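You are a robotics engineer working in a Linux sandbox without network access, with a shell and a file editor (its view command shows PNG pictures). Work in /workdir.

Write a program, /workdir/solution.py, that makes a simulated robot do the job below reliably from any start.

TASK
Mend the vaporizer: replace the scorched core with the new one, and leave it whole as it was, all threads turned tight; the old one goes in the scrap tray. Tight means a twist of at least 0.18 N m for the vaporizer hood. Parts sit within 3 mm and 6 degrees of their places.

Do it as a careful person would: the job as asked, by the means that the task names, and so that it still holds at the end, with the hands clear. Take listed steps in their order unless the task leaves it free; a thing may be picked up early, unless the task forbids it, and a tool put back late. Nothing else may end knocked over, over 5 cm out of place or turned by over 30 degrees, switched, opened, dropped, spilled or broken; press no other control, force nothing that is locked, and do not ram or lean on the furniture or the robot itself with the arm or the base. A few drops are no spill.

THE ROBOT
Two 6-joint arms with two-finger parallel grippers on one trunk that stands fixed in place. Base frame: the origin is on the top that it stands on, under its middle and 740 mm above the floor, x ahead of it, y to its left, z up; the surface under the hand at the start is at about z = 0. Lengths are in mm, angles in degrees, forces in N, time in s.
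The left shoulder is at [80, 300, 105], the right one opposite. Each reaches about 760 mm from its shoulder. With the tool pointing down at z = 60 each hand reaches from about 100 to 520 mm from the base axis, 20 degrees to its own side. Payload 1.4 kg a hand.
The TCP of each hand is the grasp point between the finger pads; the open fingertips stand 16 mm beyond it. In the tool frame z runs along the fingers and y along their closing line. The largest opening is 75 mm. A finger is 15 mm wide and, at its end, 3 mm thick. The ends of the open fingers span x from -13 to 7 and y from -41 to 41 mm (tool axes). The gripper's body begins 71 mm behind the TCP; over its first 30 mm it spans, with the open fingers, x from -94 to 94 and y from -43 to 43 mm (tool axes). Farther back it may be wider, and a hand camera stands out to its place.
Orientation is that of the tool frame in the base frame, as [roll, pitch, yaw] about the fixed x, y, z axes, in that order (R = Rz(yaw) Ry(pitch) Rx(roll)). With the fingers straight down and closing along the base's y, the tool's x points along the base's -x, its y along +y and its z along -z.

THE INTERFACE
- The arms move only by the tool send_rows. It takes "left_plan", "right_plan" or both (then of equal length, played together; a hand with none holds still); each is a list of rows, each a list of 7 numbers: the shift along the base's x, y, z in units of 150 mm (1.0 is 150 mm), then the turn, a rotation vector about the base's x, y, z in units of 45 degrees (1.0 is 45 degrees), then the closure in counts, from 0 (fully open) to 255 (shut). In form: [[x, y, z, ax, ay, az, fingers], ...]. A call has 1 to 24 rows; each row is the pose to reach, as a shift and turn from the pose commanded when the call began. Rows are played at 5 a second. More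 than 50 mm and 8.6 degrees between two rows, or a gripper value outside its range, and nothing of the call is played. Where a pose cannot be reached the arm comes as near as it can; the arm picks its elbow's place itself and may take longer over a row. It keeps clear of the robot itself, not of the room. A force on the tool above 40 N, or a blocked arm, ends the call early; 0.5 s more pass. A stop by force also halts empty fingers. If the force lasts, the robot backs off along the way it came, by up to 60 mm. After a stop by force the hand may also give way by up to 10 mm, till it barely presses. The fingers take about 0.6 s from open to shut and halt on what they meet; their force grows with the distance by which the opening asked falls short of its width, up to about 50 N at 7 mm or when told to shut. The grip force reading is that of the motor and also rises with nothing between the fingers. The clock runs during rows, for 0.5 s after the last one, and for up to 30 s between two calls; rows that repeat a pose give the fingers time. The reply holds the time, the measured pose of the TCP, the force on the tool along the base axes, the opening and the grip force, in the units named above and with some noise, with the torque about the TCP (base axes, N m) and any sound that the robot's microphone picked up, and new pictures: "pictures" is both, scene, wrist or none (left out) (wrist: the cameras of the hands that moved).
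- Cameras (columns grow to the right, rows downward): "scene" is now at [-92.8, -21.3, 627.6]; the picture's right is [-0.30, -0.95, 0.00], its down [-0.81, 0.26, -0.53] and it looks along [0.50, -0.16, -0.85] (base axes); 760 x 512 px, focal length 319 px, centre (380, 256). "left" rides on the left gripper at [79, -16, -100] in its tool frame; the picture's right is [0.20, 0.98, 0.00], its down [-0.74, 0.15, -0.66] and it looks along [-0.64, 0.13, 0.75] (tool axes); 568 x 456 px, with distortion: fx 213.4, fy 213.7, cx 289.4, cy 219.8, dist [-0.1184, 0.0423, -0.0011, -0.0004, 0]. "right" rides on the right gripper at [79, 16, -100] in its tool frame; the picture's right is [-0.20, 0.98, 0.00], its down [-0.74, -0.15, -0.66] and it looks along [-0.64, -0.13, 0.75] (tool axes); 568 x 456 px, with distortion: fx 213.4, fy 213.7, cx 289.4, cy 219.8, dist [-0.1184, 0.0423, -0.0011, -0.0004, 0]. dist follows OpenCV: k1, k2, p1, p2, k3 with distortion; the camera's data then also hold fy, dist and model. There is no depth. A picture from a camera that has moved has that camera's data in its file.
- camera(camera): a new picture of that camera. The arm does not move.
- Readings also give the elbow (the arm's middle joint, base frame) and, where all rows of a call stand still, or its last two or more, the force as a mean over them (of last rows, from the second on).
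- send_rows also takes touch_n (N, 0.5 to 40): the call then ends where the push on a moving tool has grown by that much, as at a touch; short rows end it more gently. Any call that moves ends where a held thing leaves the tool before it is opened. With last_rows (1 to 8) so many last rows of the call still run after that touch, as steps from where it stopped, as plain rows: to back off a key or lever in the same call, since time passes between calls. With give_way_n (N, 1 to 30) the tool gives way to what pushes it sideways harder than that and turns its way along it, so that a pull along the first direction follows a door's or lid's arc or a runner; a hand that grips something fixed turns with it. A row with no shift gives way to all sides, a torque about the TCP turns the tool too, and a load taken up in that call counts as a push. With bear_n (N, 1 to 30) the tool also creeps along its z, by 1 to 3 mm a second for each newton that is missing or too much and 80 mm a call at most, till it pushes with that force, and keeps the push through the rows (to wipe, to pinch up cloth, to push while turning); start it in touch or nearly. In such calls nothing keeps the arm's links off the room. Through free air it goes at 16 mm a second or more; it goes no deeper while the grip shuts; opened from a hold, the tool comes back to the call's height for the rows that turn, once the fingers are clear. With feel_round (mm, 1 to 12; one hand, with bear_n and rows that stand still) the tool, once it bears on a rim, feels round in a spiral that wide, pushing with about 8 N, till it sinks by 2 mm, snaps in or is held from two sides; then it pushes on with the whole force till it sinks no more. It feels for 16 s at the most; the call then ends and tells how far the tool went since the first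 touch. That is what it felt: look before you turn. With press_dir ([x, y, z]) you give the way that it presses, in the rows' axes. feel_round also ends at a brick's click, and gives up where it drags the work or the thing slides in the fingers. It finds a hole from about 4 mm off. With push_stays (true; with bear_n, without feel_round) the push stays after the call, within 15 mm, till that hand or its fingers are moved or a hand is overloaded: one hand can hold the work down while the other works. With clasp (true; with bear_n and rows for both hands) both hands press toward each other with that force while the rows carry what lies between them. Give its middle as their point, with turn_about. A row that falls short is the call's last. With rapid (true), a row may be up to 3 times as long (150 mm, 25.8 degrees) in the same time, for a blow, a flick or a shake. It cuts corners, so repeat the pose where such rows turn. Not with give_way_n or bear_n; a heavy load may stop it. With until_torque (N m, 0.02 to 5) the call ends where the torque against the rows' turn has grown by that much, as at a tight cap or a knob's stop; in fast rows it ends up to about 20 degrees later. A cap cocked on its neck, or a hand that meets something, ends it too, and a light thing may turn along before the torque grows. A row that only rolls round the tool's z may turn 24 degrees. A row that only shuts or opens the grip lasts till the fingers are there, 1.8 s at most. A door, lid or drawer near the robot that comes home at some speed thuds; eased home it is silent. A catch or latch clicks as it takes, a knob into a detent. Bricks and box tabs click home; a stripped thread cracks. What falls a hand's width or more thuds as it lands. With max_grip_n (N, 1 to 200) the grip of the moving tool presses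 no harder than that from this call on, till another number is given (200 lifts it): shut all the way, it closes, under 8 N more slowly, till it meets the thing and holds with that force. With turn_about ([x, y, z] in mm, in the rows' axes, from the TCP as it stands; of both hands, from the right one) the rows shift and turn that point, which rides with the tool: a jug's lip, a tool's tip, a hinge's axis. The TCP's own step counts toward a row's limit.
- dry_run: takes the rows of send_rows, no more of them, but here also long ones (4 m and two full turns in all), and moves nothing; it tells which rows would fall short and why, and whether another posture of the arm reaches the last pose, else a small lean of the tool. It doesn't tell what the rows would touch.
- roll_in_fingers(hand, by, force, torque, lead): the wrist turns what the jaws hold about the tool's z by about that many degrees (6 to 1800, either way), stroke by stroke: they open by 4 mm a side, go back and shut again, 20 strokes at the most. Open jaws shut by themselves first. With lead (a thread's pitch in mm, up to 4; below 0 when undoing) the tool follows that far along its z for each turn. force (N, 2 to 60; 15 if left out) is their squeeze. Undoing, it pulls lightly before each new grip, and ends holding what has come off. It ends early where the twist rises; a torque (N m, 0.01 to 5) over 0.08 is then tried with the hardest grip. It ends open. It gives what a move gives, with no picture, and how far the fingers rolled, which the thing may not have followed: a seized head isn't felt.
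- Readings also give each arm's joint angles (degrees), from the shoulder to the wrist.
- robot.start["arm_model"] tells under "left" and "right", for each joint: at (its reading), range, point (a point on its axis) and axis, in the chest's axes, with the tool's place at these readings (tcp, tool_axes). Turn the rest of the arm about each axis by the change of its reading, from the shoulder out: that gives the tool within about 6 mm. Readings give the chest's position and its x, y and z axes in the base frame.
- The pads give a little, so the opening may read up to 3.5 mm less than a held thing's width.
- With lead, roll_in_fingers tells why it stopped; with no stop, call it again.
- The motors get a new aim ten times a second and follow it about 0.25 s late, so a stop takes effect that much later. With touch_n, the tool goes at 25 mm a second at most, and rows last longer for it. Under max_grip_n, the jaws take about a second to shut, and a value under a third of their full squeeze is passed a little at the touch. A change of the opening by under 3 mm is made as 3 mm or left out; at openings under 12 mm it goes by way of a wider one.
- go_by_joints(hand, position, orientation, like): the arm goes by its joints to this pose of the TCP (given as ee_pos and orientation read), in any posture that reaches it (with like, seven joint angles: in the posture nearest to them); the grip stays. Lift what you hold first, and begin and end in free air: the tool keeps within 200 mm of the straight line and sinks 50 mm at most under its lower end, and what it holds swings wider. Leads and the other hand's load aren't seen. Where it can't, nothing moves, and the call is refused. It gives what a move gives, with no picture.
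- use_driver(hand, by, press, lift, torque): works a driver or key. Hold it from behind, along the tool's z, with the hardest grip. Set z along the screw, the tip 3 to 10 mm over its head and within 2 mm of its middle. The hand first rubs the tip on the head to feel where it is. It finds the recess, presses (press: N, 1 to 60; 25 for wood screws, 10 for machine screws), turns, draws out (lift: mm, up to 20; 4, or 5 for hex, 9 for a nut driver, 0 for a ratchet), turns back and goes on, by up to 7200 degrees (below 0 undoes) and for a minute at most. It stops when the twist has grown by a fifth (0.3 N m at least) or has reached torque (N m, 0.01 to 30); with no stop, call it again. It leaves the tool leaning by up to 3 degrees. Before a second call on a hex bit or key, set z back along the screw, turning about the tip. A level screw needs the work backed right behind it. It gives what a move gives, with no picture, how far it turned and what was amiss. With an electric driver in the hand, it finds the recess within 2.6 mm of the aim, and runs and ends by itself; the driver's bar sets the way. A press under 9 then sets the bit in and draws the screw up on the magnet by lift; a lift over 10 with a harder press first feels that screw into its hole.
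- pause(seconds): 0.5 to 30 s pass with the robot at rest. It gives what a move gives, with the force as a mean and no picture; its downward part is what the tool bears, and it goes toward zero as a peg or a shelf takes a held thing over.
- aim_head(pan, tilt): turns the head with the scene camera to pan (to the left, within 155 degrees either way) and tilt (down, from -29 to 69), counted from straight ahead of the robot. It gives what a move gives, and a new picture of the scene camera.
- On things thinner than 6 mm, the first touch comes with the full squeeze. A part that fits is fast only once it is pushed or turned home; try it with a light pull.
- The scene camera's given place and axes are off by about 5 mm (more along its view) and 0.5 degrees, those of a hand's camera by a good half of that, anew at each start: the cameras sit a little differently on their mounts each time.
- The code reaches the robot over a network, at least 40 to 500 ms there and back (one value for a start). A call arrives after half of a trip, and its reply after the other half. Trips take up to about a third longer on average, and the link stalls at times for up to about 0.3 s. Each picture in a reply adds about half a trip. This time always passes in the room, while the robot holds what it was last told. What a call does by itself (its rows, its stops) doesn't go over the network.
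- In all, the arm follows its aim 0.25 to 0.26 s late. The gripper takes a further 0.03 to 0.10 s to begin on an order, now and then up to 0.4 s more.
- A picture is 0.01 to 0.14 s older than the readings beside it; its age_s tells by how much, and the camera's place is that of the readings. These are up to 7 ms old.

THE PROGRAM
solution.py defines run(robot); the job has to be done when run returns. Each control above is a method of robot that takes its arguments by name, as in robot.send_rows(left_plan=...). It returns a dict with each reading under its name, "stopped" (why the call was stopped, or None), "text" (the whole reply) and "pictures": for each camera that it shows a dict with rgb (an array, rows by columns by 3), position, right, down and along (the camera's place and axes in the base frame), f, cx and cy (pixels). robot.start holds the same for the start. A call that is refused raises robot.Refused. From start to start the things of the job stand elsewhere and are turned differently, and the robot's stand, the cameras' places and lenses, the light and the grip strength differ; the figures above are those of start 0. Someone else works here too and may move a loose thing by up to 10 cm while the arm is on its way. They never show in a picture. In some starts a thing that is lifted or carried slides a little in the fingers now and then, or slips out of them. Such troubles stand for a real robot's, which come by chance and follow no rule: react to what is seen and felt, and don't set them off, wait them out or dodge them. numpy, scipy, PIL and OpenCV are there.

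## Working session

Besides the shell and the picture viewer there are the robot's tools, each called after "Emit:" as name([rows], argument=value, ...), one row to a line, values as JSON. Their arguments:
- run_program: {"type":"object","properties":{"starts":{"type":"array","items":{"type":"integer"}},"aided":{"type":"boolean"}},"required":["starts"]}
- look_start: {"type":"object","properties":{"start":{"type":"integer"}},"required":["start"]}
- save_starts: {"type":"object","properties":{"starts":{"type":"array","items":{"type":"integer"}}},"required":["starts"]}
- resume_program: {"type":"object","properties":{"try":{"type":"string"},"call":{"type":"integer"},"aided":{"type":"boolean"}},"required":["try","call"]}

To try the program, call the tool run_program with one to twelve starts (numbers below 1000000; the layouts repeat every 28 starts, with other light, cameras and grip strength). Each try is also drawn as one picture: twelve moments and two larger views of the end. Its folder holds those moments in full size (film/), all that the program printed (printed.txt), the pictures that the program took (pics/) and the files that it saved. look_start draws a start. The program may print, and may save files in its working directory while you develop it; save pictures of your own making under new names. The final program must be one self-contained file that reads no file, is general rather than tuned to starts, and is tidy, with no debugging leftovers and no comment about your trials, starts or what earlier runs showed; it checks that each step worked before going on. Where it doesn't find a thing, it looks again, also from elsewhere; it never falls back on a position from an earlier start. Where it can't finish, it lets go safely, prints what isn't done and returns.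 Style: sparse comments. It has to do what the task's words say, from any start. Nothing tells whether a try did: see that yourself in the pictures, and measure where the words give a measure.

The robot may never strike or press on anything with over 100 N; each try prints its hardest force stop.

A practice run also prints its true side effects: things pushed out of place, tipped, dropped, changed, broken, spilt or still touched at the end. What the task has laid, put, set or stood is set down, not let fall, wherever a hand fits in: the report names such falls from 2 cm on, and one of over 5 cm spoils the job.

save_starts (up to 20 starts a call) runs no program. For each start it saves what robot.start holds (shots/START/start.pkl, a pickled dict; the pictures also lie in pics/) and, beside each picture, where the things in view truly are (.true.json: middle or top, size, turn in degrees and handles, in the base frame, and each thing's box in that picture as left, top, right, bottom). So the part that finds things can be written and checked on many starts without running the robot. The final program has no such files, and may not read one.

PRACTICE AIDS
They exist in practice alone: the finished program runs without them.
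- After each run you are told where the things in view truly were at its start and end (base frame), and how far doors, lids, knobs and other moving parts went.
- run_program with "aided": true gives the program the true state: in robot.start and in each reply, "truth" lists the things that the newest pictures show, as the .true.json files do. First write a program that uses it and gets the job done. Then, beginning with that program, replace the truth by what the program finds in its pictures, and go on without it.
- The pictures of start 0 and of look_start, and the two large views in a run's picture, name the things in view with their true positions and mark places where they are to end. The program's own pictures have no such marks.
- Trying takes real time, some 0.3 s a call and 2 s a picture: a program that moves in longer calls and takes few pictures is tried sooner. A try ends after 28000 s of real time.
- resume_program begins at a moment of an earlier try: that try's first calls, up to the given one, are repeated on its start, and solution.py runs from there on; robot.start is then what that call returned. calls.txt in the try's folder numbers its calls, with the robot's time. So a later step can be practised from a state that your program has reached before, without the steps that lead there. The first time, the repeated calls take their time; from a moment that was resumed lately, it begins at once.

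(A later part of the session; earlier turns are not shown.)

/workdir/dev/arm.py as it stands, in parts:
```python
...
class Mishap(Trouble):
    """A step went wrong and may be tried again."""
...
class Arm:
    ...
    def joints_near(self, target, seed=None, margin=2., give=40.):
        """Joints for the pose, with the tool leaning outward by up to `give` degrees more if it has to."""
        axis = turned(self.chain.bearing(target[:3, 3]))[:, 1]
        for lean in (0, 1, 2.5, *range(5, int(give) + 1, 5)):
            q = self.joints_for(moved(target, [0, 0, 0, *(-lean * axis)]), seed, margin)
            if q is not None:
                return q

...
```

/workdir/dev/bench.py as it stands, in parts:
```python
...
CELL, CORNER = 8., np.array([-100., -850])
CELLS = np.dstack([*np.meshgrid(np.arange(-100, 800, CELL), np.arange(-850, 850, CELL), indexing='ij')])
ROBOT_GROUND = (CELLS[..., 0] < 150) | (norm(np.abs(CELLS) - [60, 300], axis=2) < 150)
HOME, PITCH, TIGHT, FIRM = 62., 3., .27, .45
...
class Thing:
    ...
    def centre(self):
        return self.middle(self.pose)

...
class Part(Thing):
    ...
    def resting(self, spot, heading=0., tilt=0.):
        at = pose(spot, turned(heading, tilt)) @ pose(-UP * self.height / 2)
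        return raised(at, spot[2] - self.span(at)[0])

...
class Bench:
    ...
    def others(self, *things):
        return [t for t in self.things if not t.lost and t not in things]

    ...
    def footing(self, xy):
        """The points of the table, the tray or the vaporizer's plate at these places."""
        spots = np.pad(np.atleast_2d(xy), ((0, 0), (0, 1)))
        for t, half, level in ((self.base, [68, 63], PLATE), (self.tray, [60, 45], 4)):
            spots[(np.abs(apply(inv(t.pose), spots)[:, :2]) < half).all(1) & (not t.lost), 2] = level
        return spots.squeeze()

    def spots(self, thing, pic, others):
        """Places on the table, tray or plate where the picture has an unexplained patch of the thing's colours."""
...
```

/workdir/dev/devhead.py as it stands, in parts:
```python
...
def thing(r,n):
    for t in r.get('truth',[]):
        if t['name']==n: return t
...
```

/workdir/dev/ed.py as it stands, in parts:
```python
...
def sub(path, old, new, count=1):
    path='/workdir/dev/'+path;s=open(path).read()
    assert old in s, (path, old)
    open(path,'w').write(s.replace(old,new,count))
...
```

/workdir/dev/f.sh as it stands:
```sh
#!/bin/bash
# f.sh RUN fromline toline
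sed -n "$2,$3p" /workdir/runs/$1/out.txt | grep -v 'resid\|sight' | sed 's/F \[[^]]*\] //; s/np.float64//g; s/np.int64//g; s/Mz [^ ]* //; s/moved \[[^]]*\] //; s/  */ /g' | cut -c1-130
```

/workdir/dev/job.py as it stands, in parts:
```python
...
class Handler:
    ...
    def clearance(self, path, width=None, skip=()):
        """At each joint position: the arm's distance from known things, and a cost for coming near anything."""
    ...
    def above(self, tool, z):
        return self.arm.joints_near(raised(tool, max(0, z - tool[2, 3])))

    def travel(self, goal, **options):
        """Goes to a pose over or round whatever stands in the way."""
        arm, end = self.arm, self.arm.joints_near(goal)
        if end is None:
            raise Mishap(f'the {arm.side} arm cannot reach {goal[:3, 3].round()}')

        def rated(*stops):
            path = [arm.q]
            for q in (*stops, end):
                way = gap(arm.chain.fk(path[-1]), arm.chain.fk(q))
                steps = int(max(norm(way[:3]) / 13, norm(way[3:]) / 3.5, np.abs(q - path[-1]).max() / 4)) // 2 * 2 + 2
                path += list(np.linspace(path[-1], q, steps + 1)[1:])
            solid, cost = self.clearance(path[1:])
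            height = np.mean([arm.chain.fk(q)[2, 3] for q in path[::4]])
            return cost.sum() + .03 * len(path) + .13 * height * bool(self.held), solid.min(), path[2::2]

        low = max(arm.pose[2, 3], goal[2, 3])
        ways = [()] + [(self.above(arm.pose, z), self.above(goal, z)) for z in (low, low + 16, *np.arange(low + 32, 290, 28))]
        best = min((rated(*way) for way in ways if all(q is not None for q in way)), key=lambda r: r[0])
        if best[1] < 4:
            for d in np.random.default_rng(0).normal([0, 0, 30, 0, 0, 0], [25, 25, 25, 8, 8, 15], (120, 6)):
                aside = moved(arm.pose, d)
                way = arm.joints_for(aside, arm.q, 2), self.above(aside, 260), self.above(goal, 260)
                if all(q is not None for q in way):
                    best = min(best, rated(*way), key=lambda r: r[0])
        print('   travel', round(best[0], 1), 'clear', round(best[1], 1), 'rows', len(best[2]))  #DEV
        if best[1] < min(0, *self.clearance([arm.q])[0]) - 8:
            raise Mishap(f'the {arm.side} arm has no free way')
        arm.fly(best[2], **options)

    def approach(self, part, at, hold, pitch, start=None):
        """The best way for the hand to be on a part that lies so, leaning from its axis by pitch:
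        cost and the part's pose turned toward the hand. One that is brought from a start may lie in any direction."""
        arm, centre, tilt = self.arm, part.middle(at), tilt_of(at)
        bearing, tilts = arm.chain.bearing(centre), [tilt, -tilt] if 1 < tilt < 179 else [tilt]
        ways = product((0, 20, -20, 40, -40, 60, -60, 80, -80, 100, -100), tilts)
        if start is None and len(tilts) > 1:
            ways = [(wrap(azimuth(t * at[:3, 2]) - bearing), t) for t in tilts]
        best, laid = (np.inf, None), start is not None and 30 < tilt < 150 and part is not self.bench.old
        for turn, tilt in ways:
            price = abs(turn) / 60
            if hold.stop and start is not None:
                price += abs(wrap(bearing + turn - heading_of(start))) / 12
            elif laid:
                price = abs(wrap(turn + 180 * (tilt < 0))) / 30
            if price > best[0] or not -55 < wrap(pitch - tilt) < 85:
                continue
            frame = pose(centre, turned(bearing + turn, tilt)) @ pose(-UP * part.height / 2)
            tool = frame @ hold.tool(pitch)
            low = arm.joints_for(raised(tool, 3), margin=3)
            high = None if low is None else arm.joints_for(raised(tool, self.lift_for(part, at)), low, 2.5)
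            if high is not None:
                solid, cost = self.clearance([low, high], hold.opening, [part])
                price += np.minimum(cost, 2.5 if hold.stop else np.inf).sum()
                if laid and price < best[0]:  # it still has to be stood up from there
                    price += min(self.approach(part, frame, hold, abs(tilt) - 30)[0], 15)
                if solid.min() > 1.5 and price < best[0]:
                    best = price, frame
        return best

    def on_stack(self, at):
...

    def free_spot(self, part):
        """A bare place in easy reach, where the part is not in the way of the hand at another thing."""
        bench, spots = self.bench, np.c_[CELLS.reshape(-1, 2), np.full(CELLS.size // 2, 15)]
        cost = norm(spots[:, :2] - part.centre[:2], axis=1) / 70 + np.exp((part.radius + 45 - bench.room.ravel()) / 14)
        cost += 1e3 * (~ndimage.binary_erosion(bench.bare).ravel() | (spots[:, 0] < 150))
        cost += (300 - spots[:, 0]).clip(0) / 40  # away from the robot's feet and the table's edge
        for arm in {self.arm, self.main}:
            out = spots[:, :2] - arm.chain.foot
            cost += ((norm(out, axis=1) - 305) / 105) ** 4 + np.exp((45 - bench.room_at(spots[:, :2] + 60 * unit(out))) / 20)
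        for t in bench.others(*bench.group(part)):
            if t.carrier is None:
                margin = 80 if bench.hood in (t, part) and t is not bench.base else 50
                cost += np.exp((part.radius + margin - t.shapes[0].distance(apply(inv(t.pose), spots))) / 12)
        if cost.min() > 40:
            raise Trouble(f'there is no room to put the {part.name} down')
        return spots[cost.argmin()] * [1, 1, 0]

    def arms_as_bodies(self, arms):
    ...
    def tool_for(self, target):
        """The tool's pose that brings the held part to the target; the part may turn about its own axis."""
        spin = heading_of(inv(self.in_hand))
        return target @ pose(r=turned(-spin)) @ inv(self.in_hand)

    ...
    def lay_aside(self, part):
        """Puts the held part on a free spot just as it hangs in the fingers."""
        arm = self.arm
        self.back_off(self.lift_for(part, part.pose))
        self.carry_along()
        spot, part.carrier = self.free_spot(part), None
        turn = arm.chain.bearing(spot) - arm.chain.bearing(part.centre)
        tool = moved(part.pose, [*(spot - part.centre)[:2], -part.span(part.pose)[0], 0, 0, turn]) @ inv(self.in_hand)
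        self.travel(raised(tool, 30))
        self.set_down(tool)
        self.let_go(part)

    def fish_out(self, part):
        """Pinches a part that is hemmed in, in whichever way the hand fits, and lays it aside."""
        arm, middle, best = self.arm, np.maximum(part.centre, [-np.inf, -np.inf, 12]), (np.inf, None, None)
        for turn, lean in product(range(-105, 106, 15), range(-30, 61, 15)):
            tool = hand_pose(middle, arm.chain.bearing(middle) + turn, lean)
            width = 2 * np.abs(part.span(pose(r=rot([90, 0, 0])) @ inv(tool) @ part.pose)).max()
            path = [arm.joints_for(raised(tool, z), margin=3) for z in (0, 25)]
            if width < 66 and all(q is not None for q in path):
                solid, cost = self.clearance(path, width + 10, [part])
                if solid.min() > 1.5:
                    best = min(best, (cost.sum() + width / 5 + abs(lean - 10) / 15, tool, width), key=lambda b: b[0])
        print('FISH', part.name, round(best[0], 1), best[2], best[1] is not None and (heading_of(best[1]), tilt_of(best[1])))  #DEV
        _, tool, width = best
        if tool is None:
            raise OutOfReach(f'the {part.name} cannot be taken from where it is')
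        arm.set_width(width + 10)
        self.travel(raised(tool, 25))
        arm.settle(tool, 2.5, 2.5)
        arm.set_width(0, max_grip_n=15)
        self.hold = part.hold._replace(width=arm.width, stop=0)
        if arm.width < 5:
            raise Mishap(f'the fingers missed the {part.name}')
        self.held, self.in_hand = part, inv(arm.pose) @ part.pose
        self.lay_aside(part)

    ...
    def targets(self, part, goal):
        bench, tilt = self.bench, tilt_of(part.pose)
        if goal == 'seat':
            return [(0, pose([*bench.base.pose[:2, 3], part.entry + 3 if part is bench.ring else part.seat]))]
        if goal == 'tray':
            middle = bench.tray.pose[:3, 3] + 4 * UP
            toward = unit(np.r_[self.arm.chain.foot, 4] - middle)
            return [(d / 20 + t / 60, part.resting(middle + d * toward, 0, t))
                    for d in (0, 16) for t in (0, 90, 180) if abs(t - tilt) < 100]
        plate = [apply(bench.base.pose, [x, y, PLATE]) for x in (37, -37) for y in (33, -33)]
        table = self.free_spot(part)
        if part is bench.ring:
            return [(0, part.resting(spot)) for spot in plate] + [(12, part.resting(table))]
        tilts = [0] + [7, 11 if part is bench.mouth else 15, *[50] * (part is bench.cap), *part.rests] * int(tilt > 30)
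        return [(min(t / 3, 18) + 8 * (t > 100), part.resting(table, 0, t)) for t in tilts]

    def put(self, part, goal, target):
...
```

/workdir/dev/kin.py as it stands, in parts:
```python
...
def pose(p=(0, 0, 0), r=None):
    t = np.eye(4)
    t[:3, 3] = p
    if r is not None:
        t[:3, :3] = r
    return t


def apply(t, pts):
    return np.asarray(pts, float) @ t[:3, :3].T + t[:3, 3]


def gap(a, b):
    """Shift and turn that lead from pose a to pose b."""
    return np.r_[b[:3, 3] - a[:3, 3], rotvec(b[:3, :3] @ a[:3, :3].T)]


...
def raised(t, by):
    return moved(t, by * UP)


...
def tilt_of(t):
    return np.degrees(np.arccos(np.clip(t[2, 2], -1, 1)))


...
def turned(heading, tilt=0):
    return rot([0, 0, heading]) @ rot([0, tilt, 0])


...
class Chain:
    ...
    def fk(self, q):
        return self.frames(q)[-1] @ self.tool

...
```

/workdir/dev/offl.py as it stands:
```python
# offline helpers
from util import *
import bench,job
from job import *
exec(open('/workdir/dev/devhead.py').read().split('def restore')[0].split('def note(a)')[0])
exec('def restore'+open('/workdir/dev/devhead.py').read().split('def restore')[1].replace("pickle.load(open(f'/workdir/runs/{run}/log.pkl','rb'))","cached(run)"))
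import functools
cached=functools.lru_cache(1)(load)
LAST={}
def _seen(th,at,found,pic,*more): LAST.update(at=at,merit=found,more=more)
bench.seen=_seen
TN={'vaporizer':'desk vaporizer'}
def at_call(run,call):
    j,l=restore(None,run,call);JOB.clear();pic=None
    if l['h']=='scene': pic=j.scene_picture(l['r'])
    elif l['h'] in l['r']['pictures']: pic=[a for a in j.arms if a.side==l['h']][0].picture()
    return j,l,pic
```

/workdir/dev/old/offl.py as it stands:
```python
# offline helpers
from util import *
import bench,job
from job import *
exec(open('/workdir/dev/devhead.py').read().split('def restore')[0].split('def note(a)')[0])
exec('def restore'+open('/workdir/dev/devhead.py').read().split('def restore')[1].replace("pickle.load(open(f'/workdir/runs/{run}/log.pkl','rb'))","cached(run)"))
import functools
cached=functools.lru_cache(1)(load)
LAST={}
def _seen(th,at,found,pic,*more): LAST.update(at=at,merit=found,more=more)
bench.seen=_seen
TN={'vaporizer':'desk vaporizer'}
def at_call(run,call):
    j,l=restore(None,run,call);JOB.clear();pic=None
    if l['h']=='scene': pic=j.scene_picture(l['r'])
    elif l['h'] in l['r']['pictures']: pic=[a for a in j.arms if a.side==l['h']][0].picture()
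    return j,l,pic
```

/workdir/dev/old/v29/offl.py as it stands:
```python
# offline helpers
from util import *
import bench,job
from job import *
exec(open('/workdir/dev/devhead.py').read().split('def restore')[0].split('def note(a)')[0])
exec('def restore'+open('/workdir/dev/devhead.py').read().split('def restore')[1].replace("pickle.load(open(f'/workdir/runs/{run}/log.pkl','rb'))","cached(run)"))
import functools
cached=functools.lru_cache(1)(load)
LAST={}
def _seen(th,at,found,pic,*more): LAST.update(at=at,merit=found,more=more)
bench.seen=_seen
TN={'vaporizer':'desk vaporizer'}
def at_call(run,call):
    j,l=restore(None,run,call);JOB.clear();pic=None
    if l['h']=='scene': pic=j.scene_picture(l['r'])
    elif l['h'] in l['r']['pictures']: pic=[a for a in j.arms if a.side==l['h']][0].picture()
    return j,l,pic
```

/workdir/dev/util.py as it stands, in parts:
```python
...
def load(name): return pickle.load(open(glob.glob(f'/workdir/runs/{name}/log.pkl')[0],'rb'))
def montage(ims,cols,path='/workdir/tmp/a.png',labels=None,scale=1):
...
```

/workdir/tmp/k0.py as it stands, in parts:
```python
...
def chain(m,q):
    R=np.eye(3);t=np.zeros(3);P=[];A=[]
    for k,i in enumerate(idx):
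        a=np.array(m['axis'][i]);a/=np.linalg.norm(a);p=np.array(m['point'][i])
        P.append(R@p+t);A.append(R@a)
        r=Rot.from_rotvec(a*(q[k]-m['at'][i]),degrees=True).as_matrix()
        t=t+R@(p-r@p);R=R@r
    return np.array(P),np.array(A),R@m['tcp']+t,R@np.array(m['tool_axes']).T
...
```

```bash
cd /workdir; cat tmp/p2.py; cat dev/util.py; cat dev/kin.py; grep -n 'plan vap' runs/036_start226/out.txt
```

```text
from offl import *
import time
class Stop(Exception): pass
def stop(*a,**k): raise Stop
for a in sys.argv[1:]:
    run,call,name,goal,*other=a.split(':');j,l,pic=at_call(run,int(call));b=j.bench;th=getattr(b,name)
    if pic is not None: b.accept(th,b.sight(th,pic),-5)
    t0=time.time();print(a,th.centre,tilt_of(th.pose).round(),wrap(azimuth(th.pose[:3,2])-j.arm.chain.bearing(th.centre)).round(),b.place_of(th))
    if other:
        j.arm.q=j.arm.joints_near(j.lookout(40*np.sign(j.arm.chain.foot[1])));j.arm=j.idle
    for x in j.arms: x.send=stop
    try: print('view',j.view_of(th)[:3,3]);j.transfer(th,goal)
    except Stop: pass
    except Trouble as e: print(repr(e))
    print(round(time.time()-t0,1),'s')
import os;os.environ["OMP_NUM_THREADS"]="1";os.environ["OPENBLAS_NUM_THREADS"]="1"
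import sys,pickle,glob,json,cv2,numpy as np
sys.path.insert(0,'/workdir/dev')
from kin import *
np.set_printoptions(precision=2,suppress=True,linewidth=200)
def load(name): return pickle.load(open(glob.glob(f'/workdir/runs/{name}/log.pkl')[0],'rb'))
def montage(ims,cols,path='/workdir/tmp/a.png',labels=None,scale=1):
    h=max(i.shape[0] for i in ims);w=max(i.shape[1] for i in ims);rows=-(-len(ims)//cols)
    o=np.zeros((rows*h,cols*w,3),np.uint8)
    for k,i in enumerate(ims):
        i=np.ascontiguousarray(i).copy()
        if i.ndim==2:i=np.dstack([i]*3)
        if labels: cv2.putText(i,str(labels[k]),(3,14),0,.5,(255,255,0),1,cv2.LINE_AA)
        o[k//cols*h:k//cols*h+i.shape[0],k%cols*w:k%cols*w+i.shape[1]]=i
    if scale!=1:o=cv2.resize(o,None,fx=scale,fy=scale,interpolation=cv2.INTER_AREA if scale<1 else cv2.INTER_CUBIC)
    cv2.imwrite(path,o[...,::-1])
def thing(r,n):
    for t in r['truth']:
        if t['name']==n: return t
def readT(r,h): return pose(r[h+'_ee_pos'], Rot.from_euler('xyz', r[h+'_orientation'], degrees=True).as_matrix())
def overlay(pic,bodies,others=[],k=2,box=None,gamma=1):
    im=cv2.resize((255*(pic.rgb.clip(0,255)/255)**gamma).astype(np.uint8),None,fx=k,fy=k,interpolation=cv2.INTER_CUBIC)
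    if bodies:
      pts,uv,n,st=pic.contour(bodies,others)
      for u in (uv+.5)*k-.5: cv2.circle(im,(int(u[0]*16),int(u[1]*16)),10,(255,0,255),-1,cv2.LINE_AA,4)
    if box is not None:
        c,h=box; c=pic.project(np.array(c,float)) if len(c)==3 else c
        im=cv2.getRectSubPix(im,(int(2*h*k),int(2*h*k)),(float(c[0]*k),float(c[1]*k)))
    return im[::-1,::-1] if pic.dist.any() else im
from shapes import *
HS={h:HandShape(h) for h in('left','right')}
def mount_of(r,h):
    p=Picture(r['pictures'][h]);p.pose=inv(readT(r,h))@p.pose;p.ground='room'
    m,f,_=p.fit(HS[h].bodies(pose(),r[h+'_width']),[],p.pose[:3,3],[2.5,2.5,2.5,.4,.4,.4])
    return inv(m)@p.pose
cv2.setNumThreads(0)
import numpy as np
from numpy.linalg import inv, norm
from scipy.spatial.transform import Rotation as Rot

Q_REF = np.array([0., 0, 90, 90, 90, 0])
Q_LO = np.array([-148., -88, 2, -88, 2, -118])
Q_HI = np.array([173., 118, 175, 88, 178, 118])
UP = np.array([0., 0, 1])


def rot(v):
    """Matrix of a rotation vector in degrees."""
    v = np.radians(np.asarray(v, float))
    a = np.sqrt(v @ v)
    if a < 1e-12:
        return np.eye(3)
    x, y, z = v / a
    k = np.array([[0, -z, y], [z, 0, -x], [-y, x, 0]])
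    return np.eye(3) + np.sin(a) * k + (1 - np.cos(a)) * k @ k


def rotvec(m):
    return Rot.from_matrix(m[:3, :3]).as_rotvec(degrees=True)


def pose(p=(0, 0, 0), r=None):
    t = np.eye(4)
    t[:3, 3] = p
    if r is not None:
        t[:3, :3] = r
    return t


def apply(t, pts):
    return np.asarray(pts, float) @ t[:3, :3].T + t[:3, 3]


def gap(a, b):
    """Shift and turn that lead from pose a to pose b."""
    return np.r_[b[:3, 3] - a[:3, 3], rotvec(b[:3, :3] @ a[:3, :3].T)]


def moved(t, d):
    d = np.r_[d, np.zeros(6 - len(d))]
    return pose(t[:3, 3] + d[:3], rot(d[3:]) @ t[:3, :3])


def between(a, b, step, turn):
    d = gap(a, b)
    n = int(max(norm(d[:3]) / step, norm(d[3:]) / turn)) + 1
    return [moved(a, d * i / n) for i in range(1, n + 1)]


def raised(t, by):
    return moved(t, by * UP)


def azimuth(v):
    return np.degrees(np.arctan2(v[1], v[0]))


def wrap(angle):
    return (angle + 180) % 360 - 180


def tilt_of(t):
    return np.degrees(np.arccos(np.clip(t[2, 2], -1, 1)))


def heading_of(t):
    return wrap(azimuth(t[:3, 1]) - 90)


def turned(heading, tilt=0):
    return rot([0, 0, heading]) @ rot([0, tilt, 0])


def hand_pose(p, heading, lean):
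    """The tool with its fingertips round p, leaning from straight down toward the heading."""
    return pose(p, turned(heading, 180 - lean)) @ pose([1, 0, -9])


class Chain:
    def __init__(self, side):
        s = 1 if side == 'left' else -1
        y = 300. * s
        self.points = np.array([[60, y, 64.1], [80, y, 105], [80, y, 369], [325, y, 429], [364.5, y, 355], [325, y, 319.7]])
        self.axes = np.array([[0, 0, -s], [0, 1, 0], [0, 1, 0], [0, 1, 0], [s, 0, 0], [0, 0, s]], float)
        self.tool = pose([281, y, 188.74], np.diag([-1., 1, -1]))
        self.foot = self.points[0, :2]

    def frames(self, q):
        t, out = np.eye(4), []
        for p, a, d in zip(self.points, self.axes, q - Q_REF):
            r = rot(a * d)
            t = t @ pose(p - r @ p, r)
            out.append(t)
        return out

    def fk(self, q):
        return self.frames(q)[-1] @ self.tool

    def jacobian(self, q):
        fr = self.frames(q)
        t = fr[-1] @ self.tool
        a = np.array([f[:3, :3] @ x for f, x in zip(fr, self.axes)])
        p = np.array([apply(f, x) for f, x in zip(fr, self.points)])
        return t, np.vstack([np.radians(np.cross(a, t[:3, 3] - p)).T, a.T])

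    def bearing(self, p):
        return azimuth(p[:2] - self.foot)

    def ik(self, t, q=None):
        if q is None:
            q = np.array([self.bearing(t[:3, 3]) * self.axes[0, 2], 15, 90, 55, 90, 0.])
        for _ in range(40):
            now, j = self.jacobian(q)
            e = gap(now, t)
            if np.abs(e).max() < 0.005:
                return q
            d = np.linalg.solve(j.T @ j + 1e-4 * np.eye(6), j.T @ e)
            q = q + d * min(1, 20 / np.abs(d).max())
        return None
34:   plan vaporizer hood 33.5 (69, 30, np.float64(-19.0), np.float64(52.0), np.float64(0.0), array([372., 366.,   0.]))
```

```bash
cd /workdir; ls runs/036_start226 runs/036_start226/film; grep -h 'travel' runs/03[5-6]_start*/out.txt | awk '{print int($4/2)*2}' | sort -n | uniq -c | head -20
```

```text
runs/036_start226:
calls.txt
film
film.png
fits.pkl
log.pkl
out.txt
pics
printed.txt
solution.py

runs/036_start226/film:
00_0s.png
01_35s.png
02_52s.png
03_81s.png
04_109s.png
05_138s.png
06_169s.png
07_227s.png
08_289s.png
09_321s.png
10_351s.png
11_380s.png
      1 -6
      1 -2
      1 0
      3 2
     17 4
     43 6
     29 8
     33 10
     71 12
     94 14
     57 16
     52 18
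     63 20
     22 22
     39 24
     67 26
      8 28
      6 30
      6 32
      7 34
```

View /workdir/runs/036_start226/film.png

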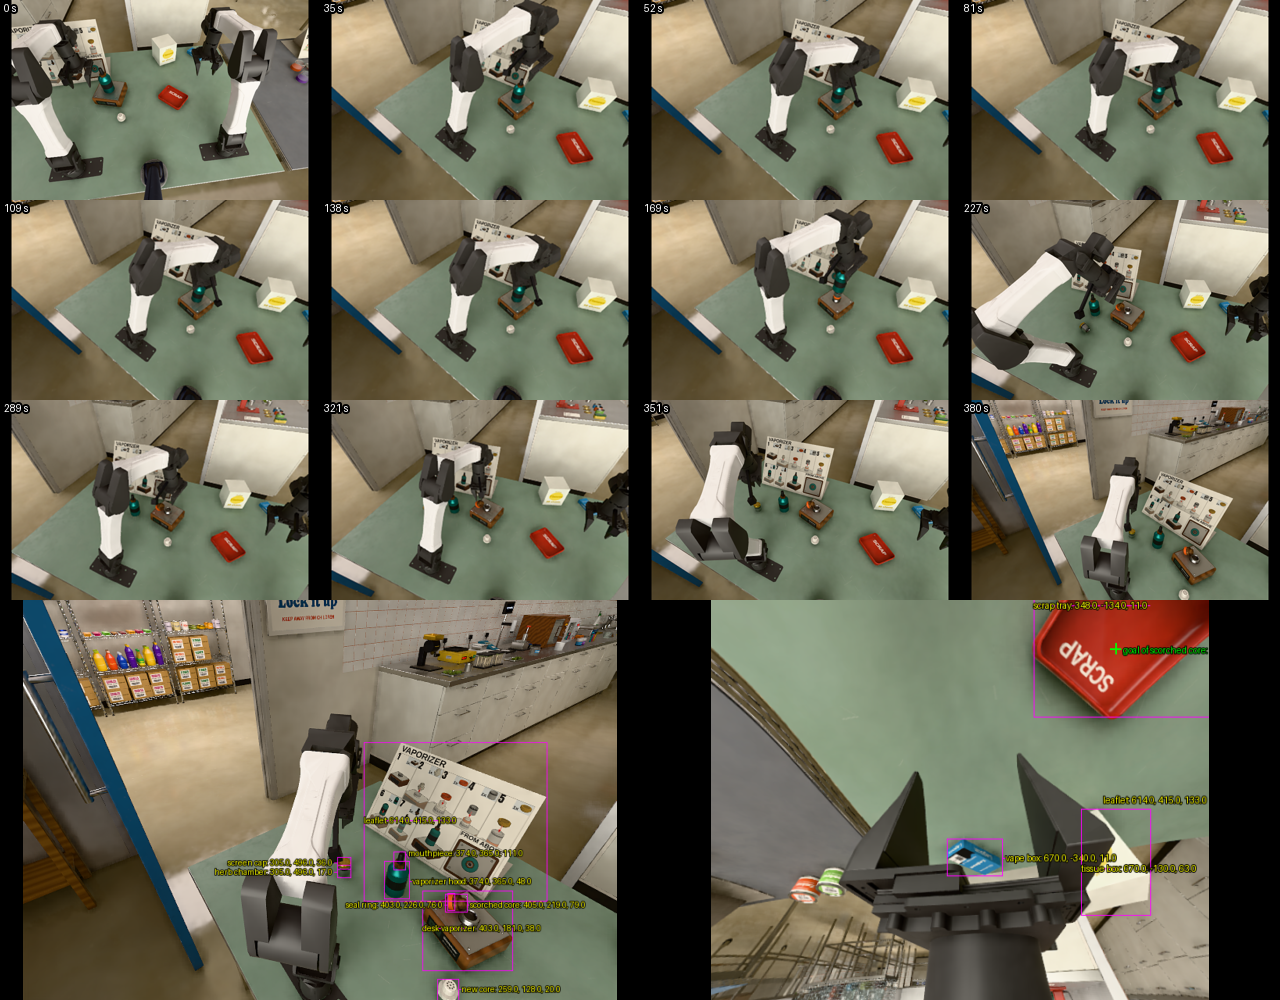

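```bash
cd /workdir; cat > tmp/t1.py <<'E'
from offl import *
j,l,pic=at_call('036_start226',44);b=j.bench;arm=j.arm
j.check_hold=lambda:0
goal=j.tool_for(raised(pose([372,366,0],turned(52)),30));end=arm.joints_near(goal)
print(arm.q,end,tilt_of(arm.pose))
low=max(arm.pose[2,3],goal[2,3])
for z in (None,low,low+16,*np.arange(low+32,290,28)):
    stops=() if z is None else (j.above(arm.pose,z),j.above(goal,z))
    if any(q is None for q in stops): print(z,'none');continue
    path=[arm.q]
    for q in (*stops,end):
        way = gap(arm.chain.fk(path[-1]), arm.chain.fk(q))
        steps = int(max(norm(way[:3]) / 13, norm(way[3:]) / 3.5, np.abs(q - path[-1]).max() / 4)) // 2 * 2 + 2
        path += list(np.linspace(path[-1], q, steps + 1)[1:])
    s,c=j.clearance(path[1:]);print(z,c.sum().round(),'\n',s.round(),'\n',c.round(1))
E
./py tmp/t1.py; cat tmp/maps.py
```

```text
[18.84  4.86 78.56 68.54 89.98  2.77] [ -5.89  -3.01 112.85  48.22 110.8   44.6 ] 152.49486624716218
None 172.0 
 [-2. -6. -4. -7.  0.  9. 17. 24. 32. 34. 30. 26. 25. 26. 29. 33. 38. 45. 52. 59. 67. 73.] 
 [13.  25.1 18.8 26.7  9.7  2.7  0.8  0.3  0.1  0.1  0.1  0.3  1.3  2.2  3.4  4.7  6.3  8.   9.8 11.3 12.6 14.5]
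222.70391465647646 296.0 
 [  3.   3.   3.   3.   3.   3.   3.  10.  19.  28.  35.  42.  50.  57.  65.  73.  82.  90.  98. 101. 103. 103. 103. 103. 103. 103.  97.  91.  85.  80.  77.  75.  74.  73.] 
 [ 6.2  6.2  6.5  6.8  6.5  6.5  6.6  2.4  0.7  0.2  0.1  0.   0.   0.   0.1  2.6  5.3  7.4  9.2 10.4 10.4 10.7 12.6 15.3 13.5 16.  15.1 16.6 18.1 16.8 17.1 18.8 17.  14.5]
238.70391465647646 271.0 
 [ 11.  19.  19.  19.  19.  19.  19.  21.  26.  33.  40.  46.  53.  61.  68.  76.  84.  92. 100. 103. 103. 103. 103. 103. 103. 103. 103. 102.  95.  89.  84.  80.  77.  75.  74.  73.] 
 [ 2.   0.6  0.7  0.7  0.7  0.7  0.7  0.5  0.2  0.1  0.   0.   0.   0.   0.   1.7  3.4  5.8  7.3  9.2 10.  10.8 12.  15.5 14.5 14.2 14.7 13.1 16.1 15.6 17.9 15.9 17.  18.6 16.7 14.5]
254.70391465647646 258.0 
 [ 12.  20.  28.  35.  35.  35.  35.  35.  35.  36.  39.  44.  50.  55.  61.  67.  74.  81.  89.  97. 103. 103. 103. 103. 103. 103. 103. 103. 103. 103. 102.  95.  88.  83.  78.  76.  74.  73.] 
 [ 1.9  0.6  0.2  0.1  0.1  0.1  0.1  0.1  0.1  0.1  0.   0.   0.   0.   0.   0.   0.   0.8  2.7  4.9  6.5  8.2  9.5 10.3 11.3 13.1 14.4 14.8 13.8 14.4 13.2 16.6 16.6 16.6 17.  18.8 16.8 14.5]
282.70391465647646 253.0 
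 [ 12.  20.  28.  35.  43.  50.  57.  63.  63.  63.  63.  64.  64.  65.  66.  70.  73.  76.  81.  86.  91.  97. 103. 103. 103. 103. 103. 103. 103. 103. 103. 103. 103. 103. 103. 103. 103.  98.  90.  84.  79.  76.  73.
  73.] 
 [ 1.9  0.6  0.2  0.1  0.   0.   0.   0.   0.   0.   0.   0.   0.   0.   0.   0.   0.   0.   0.   0.   0.   0.1  2.1  3.8  4.   6.1  7.3  7.5  7.5  7.6 10.3 10.  13.1 13.3 14.1 14.  13.4 16.1 16.3 16.4 17.  18.8 16.8
 14.5]
from offl import *
import io,contextlib
ims=[];lab=[]
for d in sorted(glob.glob(f'/workdir/runs/{sys.argv[1]}*')):
    run=d.split('/')[-1];s,L=cached(run);c=[i for i,l in enumerate(L,1) if l['tag']=='hood>aside'][1]
    with contextlib.redirect_stdout(io.StringIO()): j,l,pic=at_call(run,c)
    b=j.bench
    im=np.dstack([b.bare*255,(b.room>0)*160,(128+b.room).clip(0,255)]).astype(np.uint8)[::-1,::-1];ims.append(cv2.resize(im,None,fx=1.5,fy=1.5,interpolation=0));lab.append(run[9:])
montage(ims,4,labels=lab)
```

```bash
cd /workdir/dev; mkdir -p old/v36; cp kin.py vis.py shapes.py arm.py bench.py job.py old/v36/; cat ed.py; cat > /tmp/e.py <<'E'
from ed import *
sub('job.py',"""            raise Mishap(f'the {arm.side} arm cannot reach {goal[:3, 3].round()}')

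        def rated""","""            raise Mishap(f'the {arm.side} arm cannot reach {goal[:3, 3].round()}')
        least = min(4, *self.clearance([arm.q, end])[0])

        def rated""")
sub('job.py',"""            return cost.sum() + .03 * len(path) + .13 * height * bool(self.held), solid.min(), path[2::2]
""","""            price = cost.sum() + .03 * len(path) + .13 * height * bool(self.held) + 60 * max(0, least - 1 - solid.min())
            return price, solid.min(), path[2::2]
""")
sub('job.py',"if best[1] < min(0, *self.clearance([arm.q])[0]) - 8:","if best[1] < min(0, *self.clearance([arm.q])[0]) - 6:")
sub('job.py','''    def free_spot(self, part):
        """A bare place in easy reach, where the part is not in the way of the hand at another thing."""''','''    def free_spots(self, part):
        """Bare places in easy reach, each with a cost, where the part is not in the way of the hand at another thing."""''')
sub('job.py',"""        return spots[cost.argmin()] * [1, 1, 0]
""","""        cost -= cost.min()
        for _ in range(4):
            spot = spots[cost.argmin()] * [1, 1, 0]
            if cost.min() < 20:
                yield 2 * cost.min(), spot
            cost[norm(spots - spot, axis=1) < 55] = np.inf
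""")
sub('job.py',"spot, part.carrier = self.free_spot(part), None","spot, part.carrier = next(self.free_spots(part))[1], None")
sub('job.py',"""        table = self.free_spot(part)
        if part is bench.ring:
            return [(0, part.resting(spot)) for spot in plate] + [(12, part.resting(table))]
""","""        table = list(self.free_spots(part))
        if part is bench.ring:
            return [(0, part.resting(spot)) for spot in plate] + [(12 + price, part.resting(spot)) for price, spot in table]
""")
sub('job.py',"""        return [(min(t / 3, 18) + 8 * (t > 100), part.resting(table, 0, t)) for t in tilts]
""","""        return [(price + min(t / 3, 18) + 8 * (t > 100), part.resting(spot, 0, t)) for price, spot in table for t in tilts]
""")
E
/workdir/py /tmp/e.py; cd ..; ./py tmp/p2.py 036_start226:6:hood:aside 036_start226:59:chamber:aside; grep -h 'plan vaporizer hood' runs/03[56]*/out.txt | awk '{printf "%s/%s ",$4,$6}'
```

```text
import re
def sub(path, old, new, count=1):
    path='/workdir/dev/'+path;s=open(path).read()
    assert old in s, (path, old)
    open(path,'w').write(s.replace(old,new,count))
def method(path, name, new):
    path='/workdir/dev/'+path;s=open(path).read()
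    m=re.search(r'^    def %s\(.*?(?=^    def |^    @|^\S|\Z)'%name, s, re.S|re.M)
    assert m, name
    body=m.group(0);tail=body[len(body.rstrip('\n')):]
    open(path,'w').write(s[:m.start()]+(new.strip('\n')+tail if new else '')+s[m.end():])
036_start226:6:hood:aside [403.31 183.66 110.05] 0.0 -152.0 seat
view [400.19 184.72 230.51]
   plan vaporizer hood 7.6 (69, 25, np.float64(-19.0), np.float64(47.0), np.float64(0.0), array([420., 342.,   0.]))
1.6 s
036_start226:59:chamber:aside [250.53 355.48  19.89] 90.0 56.0 astray
view [247.37 354.56  69.06]
   plan herb chamber 1.5 (20, np.int64(48), np.float64(72.0), np.float64(39.0), np.float64(0.0), array([300., 494.,   0.]))
   travel 1.9 clear 26.1 rows 17
6.9 s
1.0/20, 1.2/20, 1.1/20, 1.1/20, 1.1/20, 1.2/20, 1.3/20, 1.4/20, 1.1/20, 1.1/20, 1.5/20, 1.5/20, 1.0/20, 1.3/20, 1.0/20, 1.2/20, 1.1/20, 1.2/20, 1.1/20, 1.3/20, 31.3/62, 1.1/20, 1.1/20, 1.4/20, 2.2/np.int64(-40), 1.1/20, 1.0/20, 1.1/20, 1.1/20, 24.2/np.int64(-76), 1.7/np.int64(48), 1.0/20, 1.1/20, 1.0/20, 1.0/20, 1.0/20, 1.2/20, 1.0/20, 1.0/20, 1.3/20, 1.1/20, 1.1/20, 1.1/20, 1.4/20, 1.5/20, 1.1/20, 33.5/30, 
```

```bash
cd /workdir/dev; grep -n 'MISHAP\|DROP\|FISH\|MOVED' ../runs/036_start191/out.txt | cut -c1-150
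```

```text
123:MISHAP stopped in row 4 (right hand): the held thing left the tool; the commanded pose is now the measured one
142:MISHAP stopped in row 5 (right hand): the held thing left the tool; the commanded pose is now the measured one
203:DROP core tray [ 95. -25.  93.]
205:MISHAP injected
222:MOVED scrap tray [469.0, -389.0, 11.0] [466.0, -401.0, 33.0] -103.0 -86.0
226:MOVED scrap tray [466.0, -401.0, 33.0] [431.0, -446.0, 46.0] -86.0 -13.0
231:MISHAP the tray is not where it was
233:MOVED scrap tray [431.0, -446.0, 46.0] [435.0, -445.0, 66.0] -13.0 -13.0
242:MOVED scrap tray [435.0, -445.0, 66.0] [408.0, -429.0, 11.0] -13.0 -11.0
250:FISH scorched core 10.9 45.9248930657194 (np.float64(80.47757912898078), np.float64(165.0))
362:DROP chamber seat [ 11.  -5. 129.]
364:MISHAP injected
```

```bash
cd /workdir; cat > tmp/map1.py <<'E'
from offl import *
import io,contextlib
ims=[];lab=[]
for a in sys.argv[1:]:
    run,cs=a.split(':')
    for c in map(int,cs.split(',')):
        with contextlib.redirect_stdout(io.StringIO()): j,l,pic=at_call(run,c)
        b=j.bench
        im=np.dstack([b.bare*255,(b.room>0)*160,(128+b.room).clip(0,255)]).astype(np.uint8)[::-1,::-1];im=cv2.resize(im,None,fx=3,fy=3,interpolation=0)
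        for t in b.others():
            x,y=(t.centre[:2]-CORNER)/CELL*3;cv2.circle(im,(int(im.shape[1]-y),int(im.shape[0]-x)),int(t.radius*3/8),(0,0,0),1)
        ims.append(im);lab.append(run[9:]+':'+str(c))
montage(ims,2,labels=lab)
E
./py tmp/map1.py 036_start226:6,44; dev/f.sh 036_start191 200 275
```

```text
 fit scorched core 0.88 [ 192.4 -101. 105. ] tilt 1.1 ERR [-14.6 -1. 1. ] ttilt 1
 travel 26.6 clear 17.9 rows 24
DROP core tray [ 95. -25. 93.]
97 core>tray [ 323.6 -147.3 203.7] lag [ 0.5 -0.1 2.6 0.8] w 12.8 0.1 heard: thud
MISHAP injected
98 core>tray [ 323.9 -147.7 204.2] lag [ 0.3 -0.4 0.5 0.1] w 0.0 33.3
99 core>tray [ 324. -147.8 204.2] lag [ 0.3 -0.4 0.5 0.1] w 44.0 0.0
100 core>tray [ 328.9 -145.1 235.6] lag [ 5.7 3.2 -0.6 0.3] w 44.0 0.1
 fit scorched core 4.39 any 1 [ 521.6 -433. 18. ] tilt 109.5 ERR [-12.4 -4. 0. ] ttilt 111
 travel 0.9 clear 68.8 rows 15
101 core>tray [ 519.8 -431.7 132.2] lag [0. 3.2 5.7 0.7] w 44.0 0.0
 fit scorched core 8.72 any 1 [ 514.1 -430.5 15.6] tilt 110.6 ERR [-19.9 -1.5 -2.4] ttilt 111
 travel 1.8 clear 18.6 rows 13
102 core>tray [ 511.8 -426. 56. ] lag [-1.2 0.4 -9.5 0.6] w 44.0 0.1
 fit scorched core 14.7 any 1 [ 516.4 -429.8 17.6] tilt 112.5 ERR [-17.6 -0.8 -0.4] ttilt 111
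 plan scorched core 10.7 (20, (-88), (-85.0), (-12.0), (90.0), array([ 479.57, -392.45, 22.5 ]))
103 core>tray [ 511.1 -425.4 55.6] lag [-1.7 0.7 -7.4 0.1] w 57.2 0.1
104 core>tray [ 516.7 -424.7 25.9] lag [ 1.2 -0.2 6.4 0.3] w 57.2 0.1
105 core>tray [ 515.9 -425.4 24.1] lag [ 0.3 -1.3 4.4 0. ] w 39.2 21.2
MOVED scrap tray [469.0, -389.0, 11.0] [466.0, -401.0, 33.0] -103.0 -86.0
106 core>tray [ 516.6 -424.8 47.5] lag [-0.8 -0.6 -7. 0.2] w 39.2 20.9
 fit scorched core 0.76 [ 518.5 -430.1 39.4] tilt 112.3 ERR [-17.5 -2.1 -0.6] ttilt 111
 travel 17.3 clear 9.5 rows 15
MOVED scrap tray [466.0, -401.0, 33.0] [431.0, -446.0, 46.0] -86.0 -13.0
107 core>tray [ 458.5 -388.8 49.7] lag [ 1.7 0.5 -11.9 -0.2] w 38.8 21.1
 fit scorched core 0.21 [ 460.2 -387.5 40.3] tilt 88.8 ERR [-16.8 -0.5 0.3] ttilt 88
 fit scrap tray -99 any 1 [ 459.6 -388. 11. ] tilt 0.0 ERR [ 28.6 58. -35. ] ttilt 23
MISHAP the tray is not where it was
108 core>tray [ 459.7 -389.6 47. ] lag [ 1.2 -0.8 -2.6 -0.1] w 38.8 20.3
MOVED scrap tray [431.0, -446.0, 46.0] [435.0, -445.0, 66.0] -13.0 -13.0
109 core>tray [ 462.3 -389.4 70. ] lag [ 2.5 0.3 -0.5 0.3] w 38.8 20.7
 travel 9.1 clear 95.4 rows 4
110 core>tray [ 434.7 -372. 48.2] lag [ 2. -0.9 -4.8 -0.2] w 38.8 22.1
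111 core>tray [ 433.5 -371.9 34.5] lag [ 0.2 -0.9 -1.8 0.1] w 38.8 22.0
112 core>tray [ 433.1 -372.2 28.7] lag [ 0.3 -0.8 6.2 -0. ] w 38.8 22.8
113 core>tray [ 432.3 -372.2 28.8] lag [-0.8 0.2 0. -0. ] w 38.8 23.2
114 core>tray [ 433.3 -372.2 29.1] lag [0.2 0.4 0.4 0.1] w 56.8 0.1
MOVED scrap tray [435.0, -445.0, 66.0] [408.0, -429.0, 11.0] -13.0 -11.0
115 core>tray [ 432.4 -372.6 65.1] lag [-1.8 -0.4 -5.7 0.1] w 56.8 0.0
 fit scrap tray 13.78 any 1 [ 389.8 -432.1 11. ] tilt 0.0 ERR [-18.2 -3.1 0. ] ttilt 0
116 core>tray [ 432.6 -372.6 66.6] lag [-1.5 -0.4 -4.1 0.1] w 45.6 0.0
117 core>tray [ 432.6 -372.6 66.6] lag [-1.5 -0.4 -4.1 0.1] w 45.6 0.1
 fit scorched core 12.84 any 1 [ 428. -361.7 17.1] tilt 110.4 ERR [-18. -2.7 -0.9] ttilt 111
 plan scorched core inf None
 plan scorched core inf None
FISH scorched core 10.9 45.9248930657194 ((80.47757912898078), (165.0))
118 core>tray [ 432. -372.5 66.8] lag [-2.2 -0.2 -4. 0.1] w 55.6 0.0
 travel 7.4 clear 6.0 rows 22
119 core>tray [ 425. -366.7 49.2] lag [-2.3 -2.8 0. -0.3] w 55.6 0.1
120 core>tray [ 426.8 -366.9 28.9] lag [ 0.8 -2.7 9.1 0. ] w 55.6 0.1
121 core>tray [ 428. -364.9 26.8] lag [ 1.7 -2.5 8.8 0.1] w 55.6 0.1
122 core>tray [ 427.4 -364.6 25.1] lag [ 1.1 -2.2 7. -0. ] w 44.8 16.0
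123 core>tray [ 426.5 -365. 47.7] lag [-2.4 -1.1 -5.2 0.1] w 44.8 16.5
 travel 8.3 clear 19.7 rows 3
124 core>tray [ 435.2 -313.3 58.3] lag [-1.9 -2.7 3.9 -0.7] w 44.8 16.2
125 core>tray [ 435.2 -312.8 36.7] lag [ 0.3 -1.6 7.3 -0.5] w 44.8 16.6
126 core>tray [ 436.1 -312.7 24.9] lag [ 1.7 -1.5 7.5 -0.1] w 44.8 16.0
127 core>tray [ 436.2 -312.9 24.6] lag [ 1.8 -2. 12.2 -0.1] w 44.8 16.8
128 core>tray [ 435.7 -313.2 25.6] lag [-0.5 -1.1 1. -0.2] w 44.8 16.1
129 core>tray [ 435.7 -313.1 25.4] lag [-0.5 -0.8 0.8 -0.2] w 64.8 0.1
130 core>tray [ 436.5 -314. 66.1] lag [-0.5 -1.4 -3.6 0.1] w 64.8 0.1
131 core>tray [ 436.1 -313.7 67.6] lag [-0.9 -1.1 -2.1 0.1] w 43.6 0.0
 travel 2.7 clear 18.9 rows 21
132 core>tray [ 432.8 -311.7 65.1] lag [ 0.4 -1.3 -1.1 0. ] w 43.6 0.1
 fit scorched core 18.19 any 1 [ 434.2 -310.1 15.9] tilt 111.3 ERR [-17.8 -3.1 -2.1] ttilt 111
 plan scorched core 4.0 (20, (-88), (3.0), (-82.0), (90.0), array([ 392.76, -452.39, 22.5 ]))
133 core>tray [ 432.5 -311.5 64.7] lag [ 0. -1.1 -1.5 0.1] w 56.8 0.1
134 core>tray [ 432.6 -310.3 25.2] lag [ 3.4 -0.2 7.1 -0.2] w 56.8 0.1
```

View /workdir/tmp/a.png

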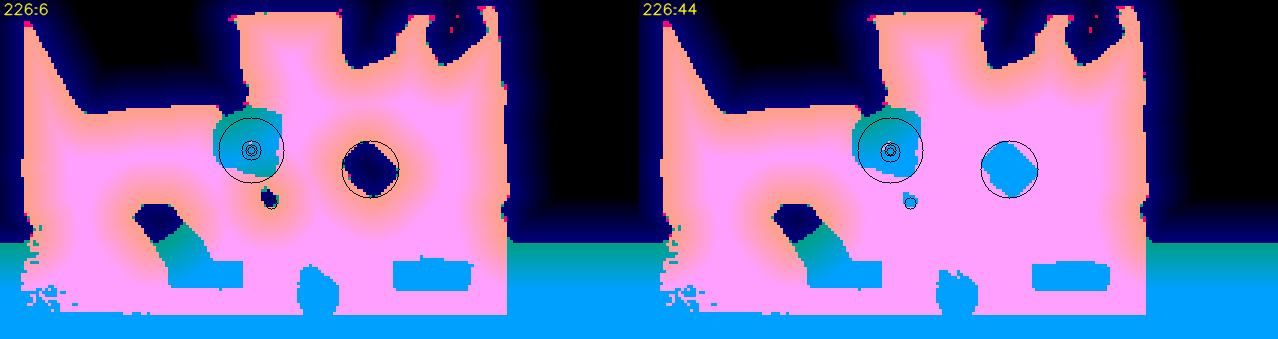

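```bash
cd /workdir; cat > tmp/t2.py <<'E'
import json,glob,collections
for s in range(28):
    T={}
    for f in glob.glob(f'/workdir/shots/{s}/pics/*.true.json'):
        d=json.load(open(f));d=d if isinstance(d,list) else d.get('things',d)
        for t in d: T[t['name']]=t
    sh={'desk vaporizer':'V','new core':'N','scrap tray':'T','leaflet':'L'}
    print(s,' '.join(f"{sh.get(n,n)}({t['centre'][0]:.0f},{t['centre'][1]:.0f})" for n,t in sorted(T.items(),key=lambda x:x[0] not in sh) if 'centre' in t and n not in('scorched core','seal ring','herb chamber','screen cap','vaporizer hood','mouthpiece')))
E
./py tmp/t2.py
```

```text
0 V(279,-105) N(371,-286) T(445,-443) L(541,87) tissue box(620,-380) vape box(620,-590)
1 V(286,-140) N(401,-274) T(417,-390) L(562,132) tissue box(670,-430)
2 V(403,181) N(259,128) T(348,-134) L(614,415) vape box(670,-340) tissue box(670,-130)
3 V(290,-146) N(224,-322) T(344,-415) L(529,103) tissue box(670,-430)
4 V(182,-177) N(315,-31) L(529,182) T(230,-413) tissue box(620,-380) vape box(620,-590)
5 V(247,-109) N(405,-88) T(414,-356) L(585,61) tissue box(670,-330) vape box(670,-540)
6 V(243,-171) L(495,186) T(464,-513) tissue box(670,-430)
7 V(305,-177) N(468,-396) T(541,-284) L(457,68) tissue box(778,-184)
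8 V(281,-132) N(404,-218) T(457,-376) L(610,51) tissue box(670,-330) vape box(670,-540)
9 V(305,-175) N(394,-336) T(341,-503) L(605,-122) tissue box(670,-530)
10 V(217,198) N(404,-52) T(439,-228) L(599,279) vape box(670,-340) tissue box(670,-130)
11 V(293,-172) N(274,-307) T(344,-490) L(590,15) tissue box(670,-530)
12 V(283,-93) N(184,-340) T(405,-281) L(537,283) tissue box(670,-330) vape box(670,-540)
13 V(317,-137) N(268,-311) T(487,-389) L(519,208) tissue box(670,-330) vape box(670,-540)
14 V(246,-144) N(453,-217) T(328,-433) L(554,45) tissue box(670,-430)
15 V(341,-91) N(256,-299) T(426,-326) L(566,297) tissue box(670,-330) vape box(670,-540)
16 V(202,192) N(347,213) L(471,573) T(211,-86) vape box(570,-240) tissue box(570,-30) flower tin(570,-590)
17 V(349,-135) N(439,-521) T(262,-385) L(590,-6) tissue box(670,-530)
18 V(358,262) N(408,120) T(441,-81) L(587,554) vape box(670,-240) tissue box(670,-30) flower tin(670,-590)
19 V(294,-165) N(451,-136) T(372,-387) L(541,148) tissue box(670,-430)
20 V(337,-125) N(433,-318) L(591,107) T(184,-427) tissue box(670,-430)
21 V(247,272) N(177,131) T(339,-127) L(515,480) vape box(620,-240) tissue box(620,-30) flower tin(620,-590)
22 V(305,-193) N(397,-63) T(373,-370) L(572,19) tissue box(670,-430)
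23 V(207,-99) N(340,-45) T(470,-389) L(606,123) tissue box(670,-330) vape box(670,-540)
24 V(271,-125) N(258,-423) T(465,-516) L(516,16) tissue box(670,-430)
25 V(266,-137) N(302,-268) L(542,219) T(365,-420) tissue box(670,-330) vape box(670,-540)
26 V(231,-139) N(314,-283) T(232,-421) L(539,-26) tissue box(620,-480)
27 V(316,325) N(349,149) T(385,-134) L(553,492) vape box(670,-240) tissue box(670,-30) flower tin(670,-590)
```

```bash
cd /workdir/dev; cat > /tmp/e.py <<'E'
from ed import *
sub('bench.py',"ROBOT_GROUND = (CELLS[..., 0] < 150) | (norm(np.abs(CELLS) - [60, 300], axis=2) < 150)",
"""# Where the robot stands, and what its shoulders hide.
ROBOT_GROUND = (CELLS[..., 0] < 150) | (norm(np.abs(CELLS) - [90, 380], axis=2) < 200)""")
sub('job.py',"""                if solid.min() > 1.5 and price < best[0]:
                    best = price, frame
        return best
""","""                if solid.min() > 1.5 and price < best[0] and not self.astride(tool, hold.opening):
                    best = price, frame
        return best

    def astride(self, tool, opening):
        \"\"\"Whether the tray's wall would be between the fingers.\"\"\"
        tips = apply(tool, [[0, -opening / 2, 16], [0, opening / 2, 16]])
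        return tips[0, 2] < self.bench.tray.height + 3 and np.ptp(self.bench.footing(tips[:, :2])[:, 2]) > 0
""")
sub('job.py',"if width < 66 and all(q is not None for q in path):","if width < 66 and all(q is not None for q in path) and not self.astride(tool, width + 10):")
E
/workdir/py /tmp/e.py; cd ..; ./py tmp/p2.py 036_start191:102:old:tray; for s in 217 169 168; do echo == $s; grep -n 'MISHAP\|DROP\|FISH\|MOVED\|Stopped' runs/036_start$s/out.txt | cut -c1-150; done
```

```text
036_start191:102:old:tray [ 516.42 -429.85   17.62] 113.0 111.0 astray
view [ 515.3  -425.4    67.78]
   plan scorched core inf None
   plan scorched core inf None
FISH scorched core 16.2 46.20099218355111 (np.float64(-15.88073598765962), np.float64(165.0))
2.1 s
== 217
135:DROP chamber aside [ 65. 135.  40.]
137:MISHAP injected
210:DROP core seat [ 74. 123. 100.]
212:MISHAP injected
290:Stopped: the new core is nowhere to be seen. Not done: new core fitted, seal ring fitted, herb chamber fitted, screen cap fitted, vaporizer hood f
== 169
123:DROP chamber aside [  9. -56.  35.]
125:MISHAP injected
417:Stopped: the screen cap is nowhere to be seen. Not done: screen cap fitted, vaporizer hood fitted, mouthpiece fitted
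== 168
137:DROP chamber aside [  18. -107.   40.]
139:MISHAP injected
167:MISHAP something came along with the part
315:DROP hood seat [  3.   1. 145.]
317:MISHAP injected
435:Stopped: the mouthpiece is nowhere to be seen. Not done: vaporizer hood fitted, mouthpiece fitted
```

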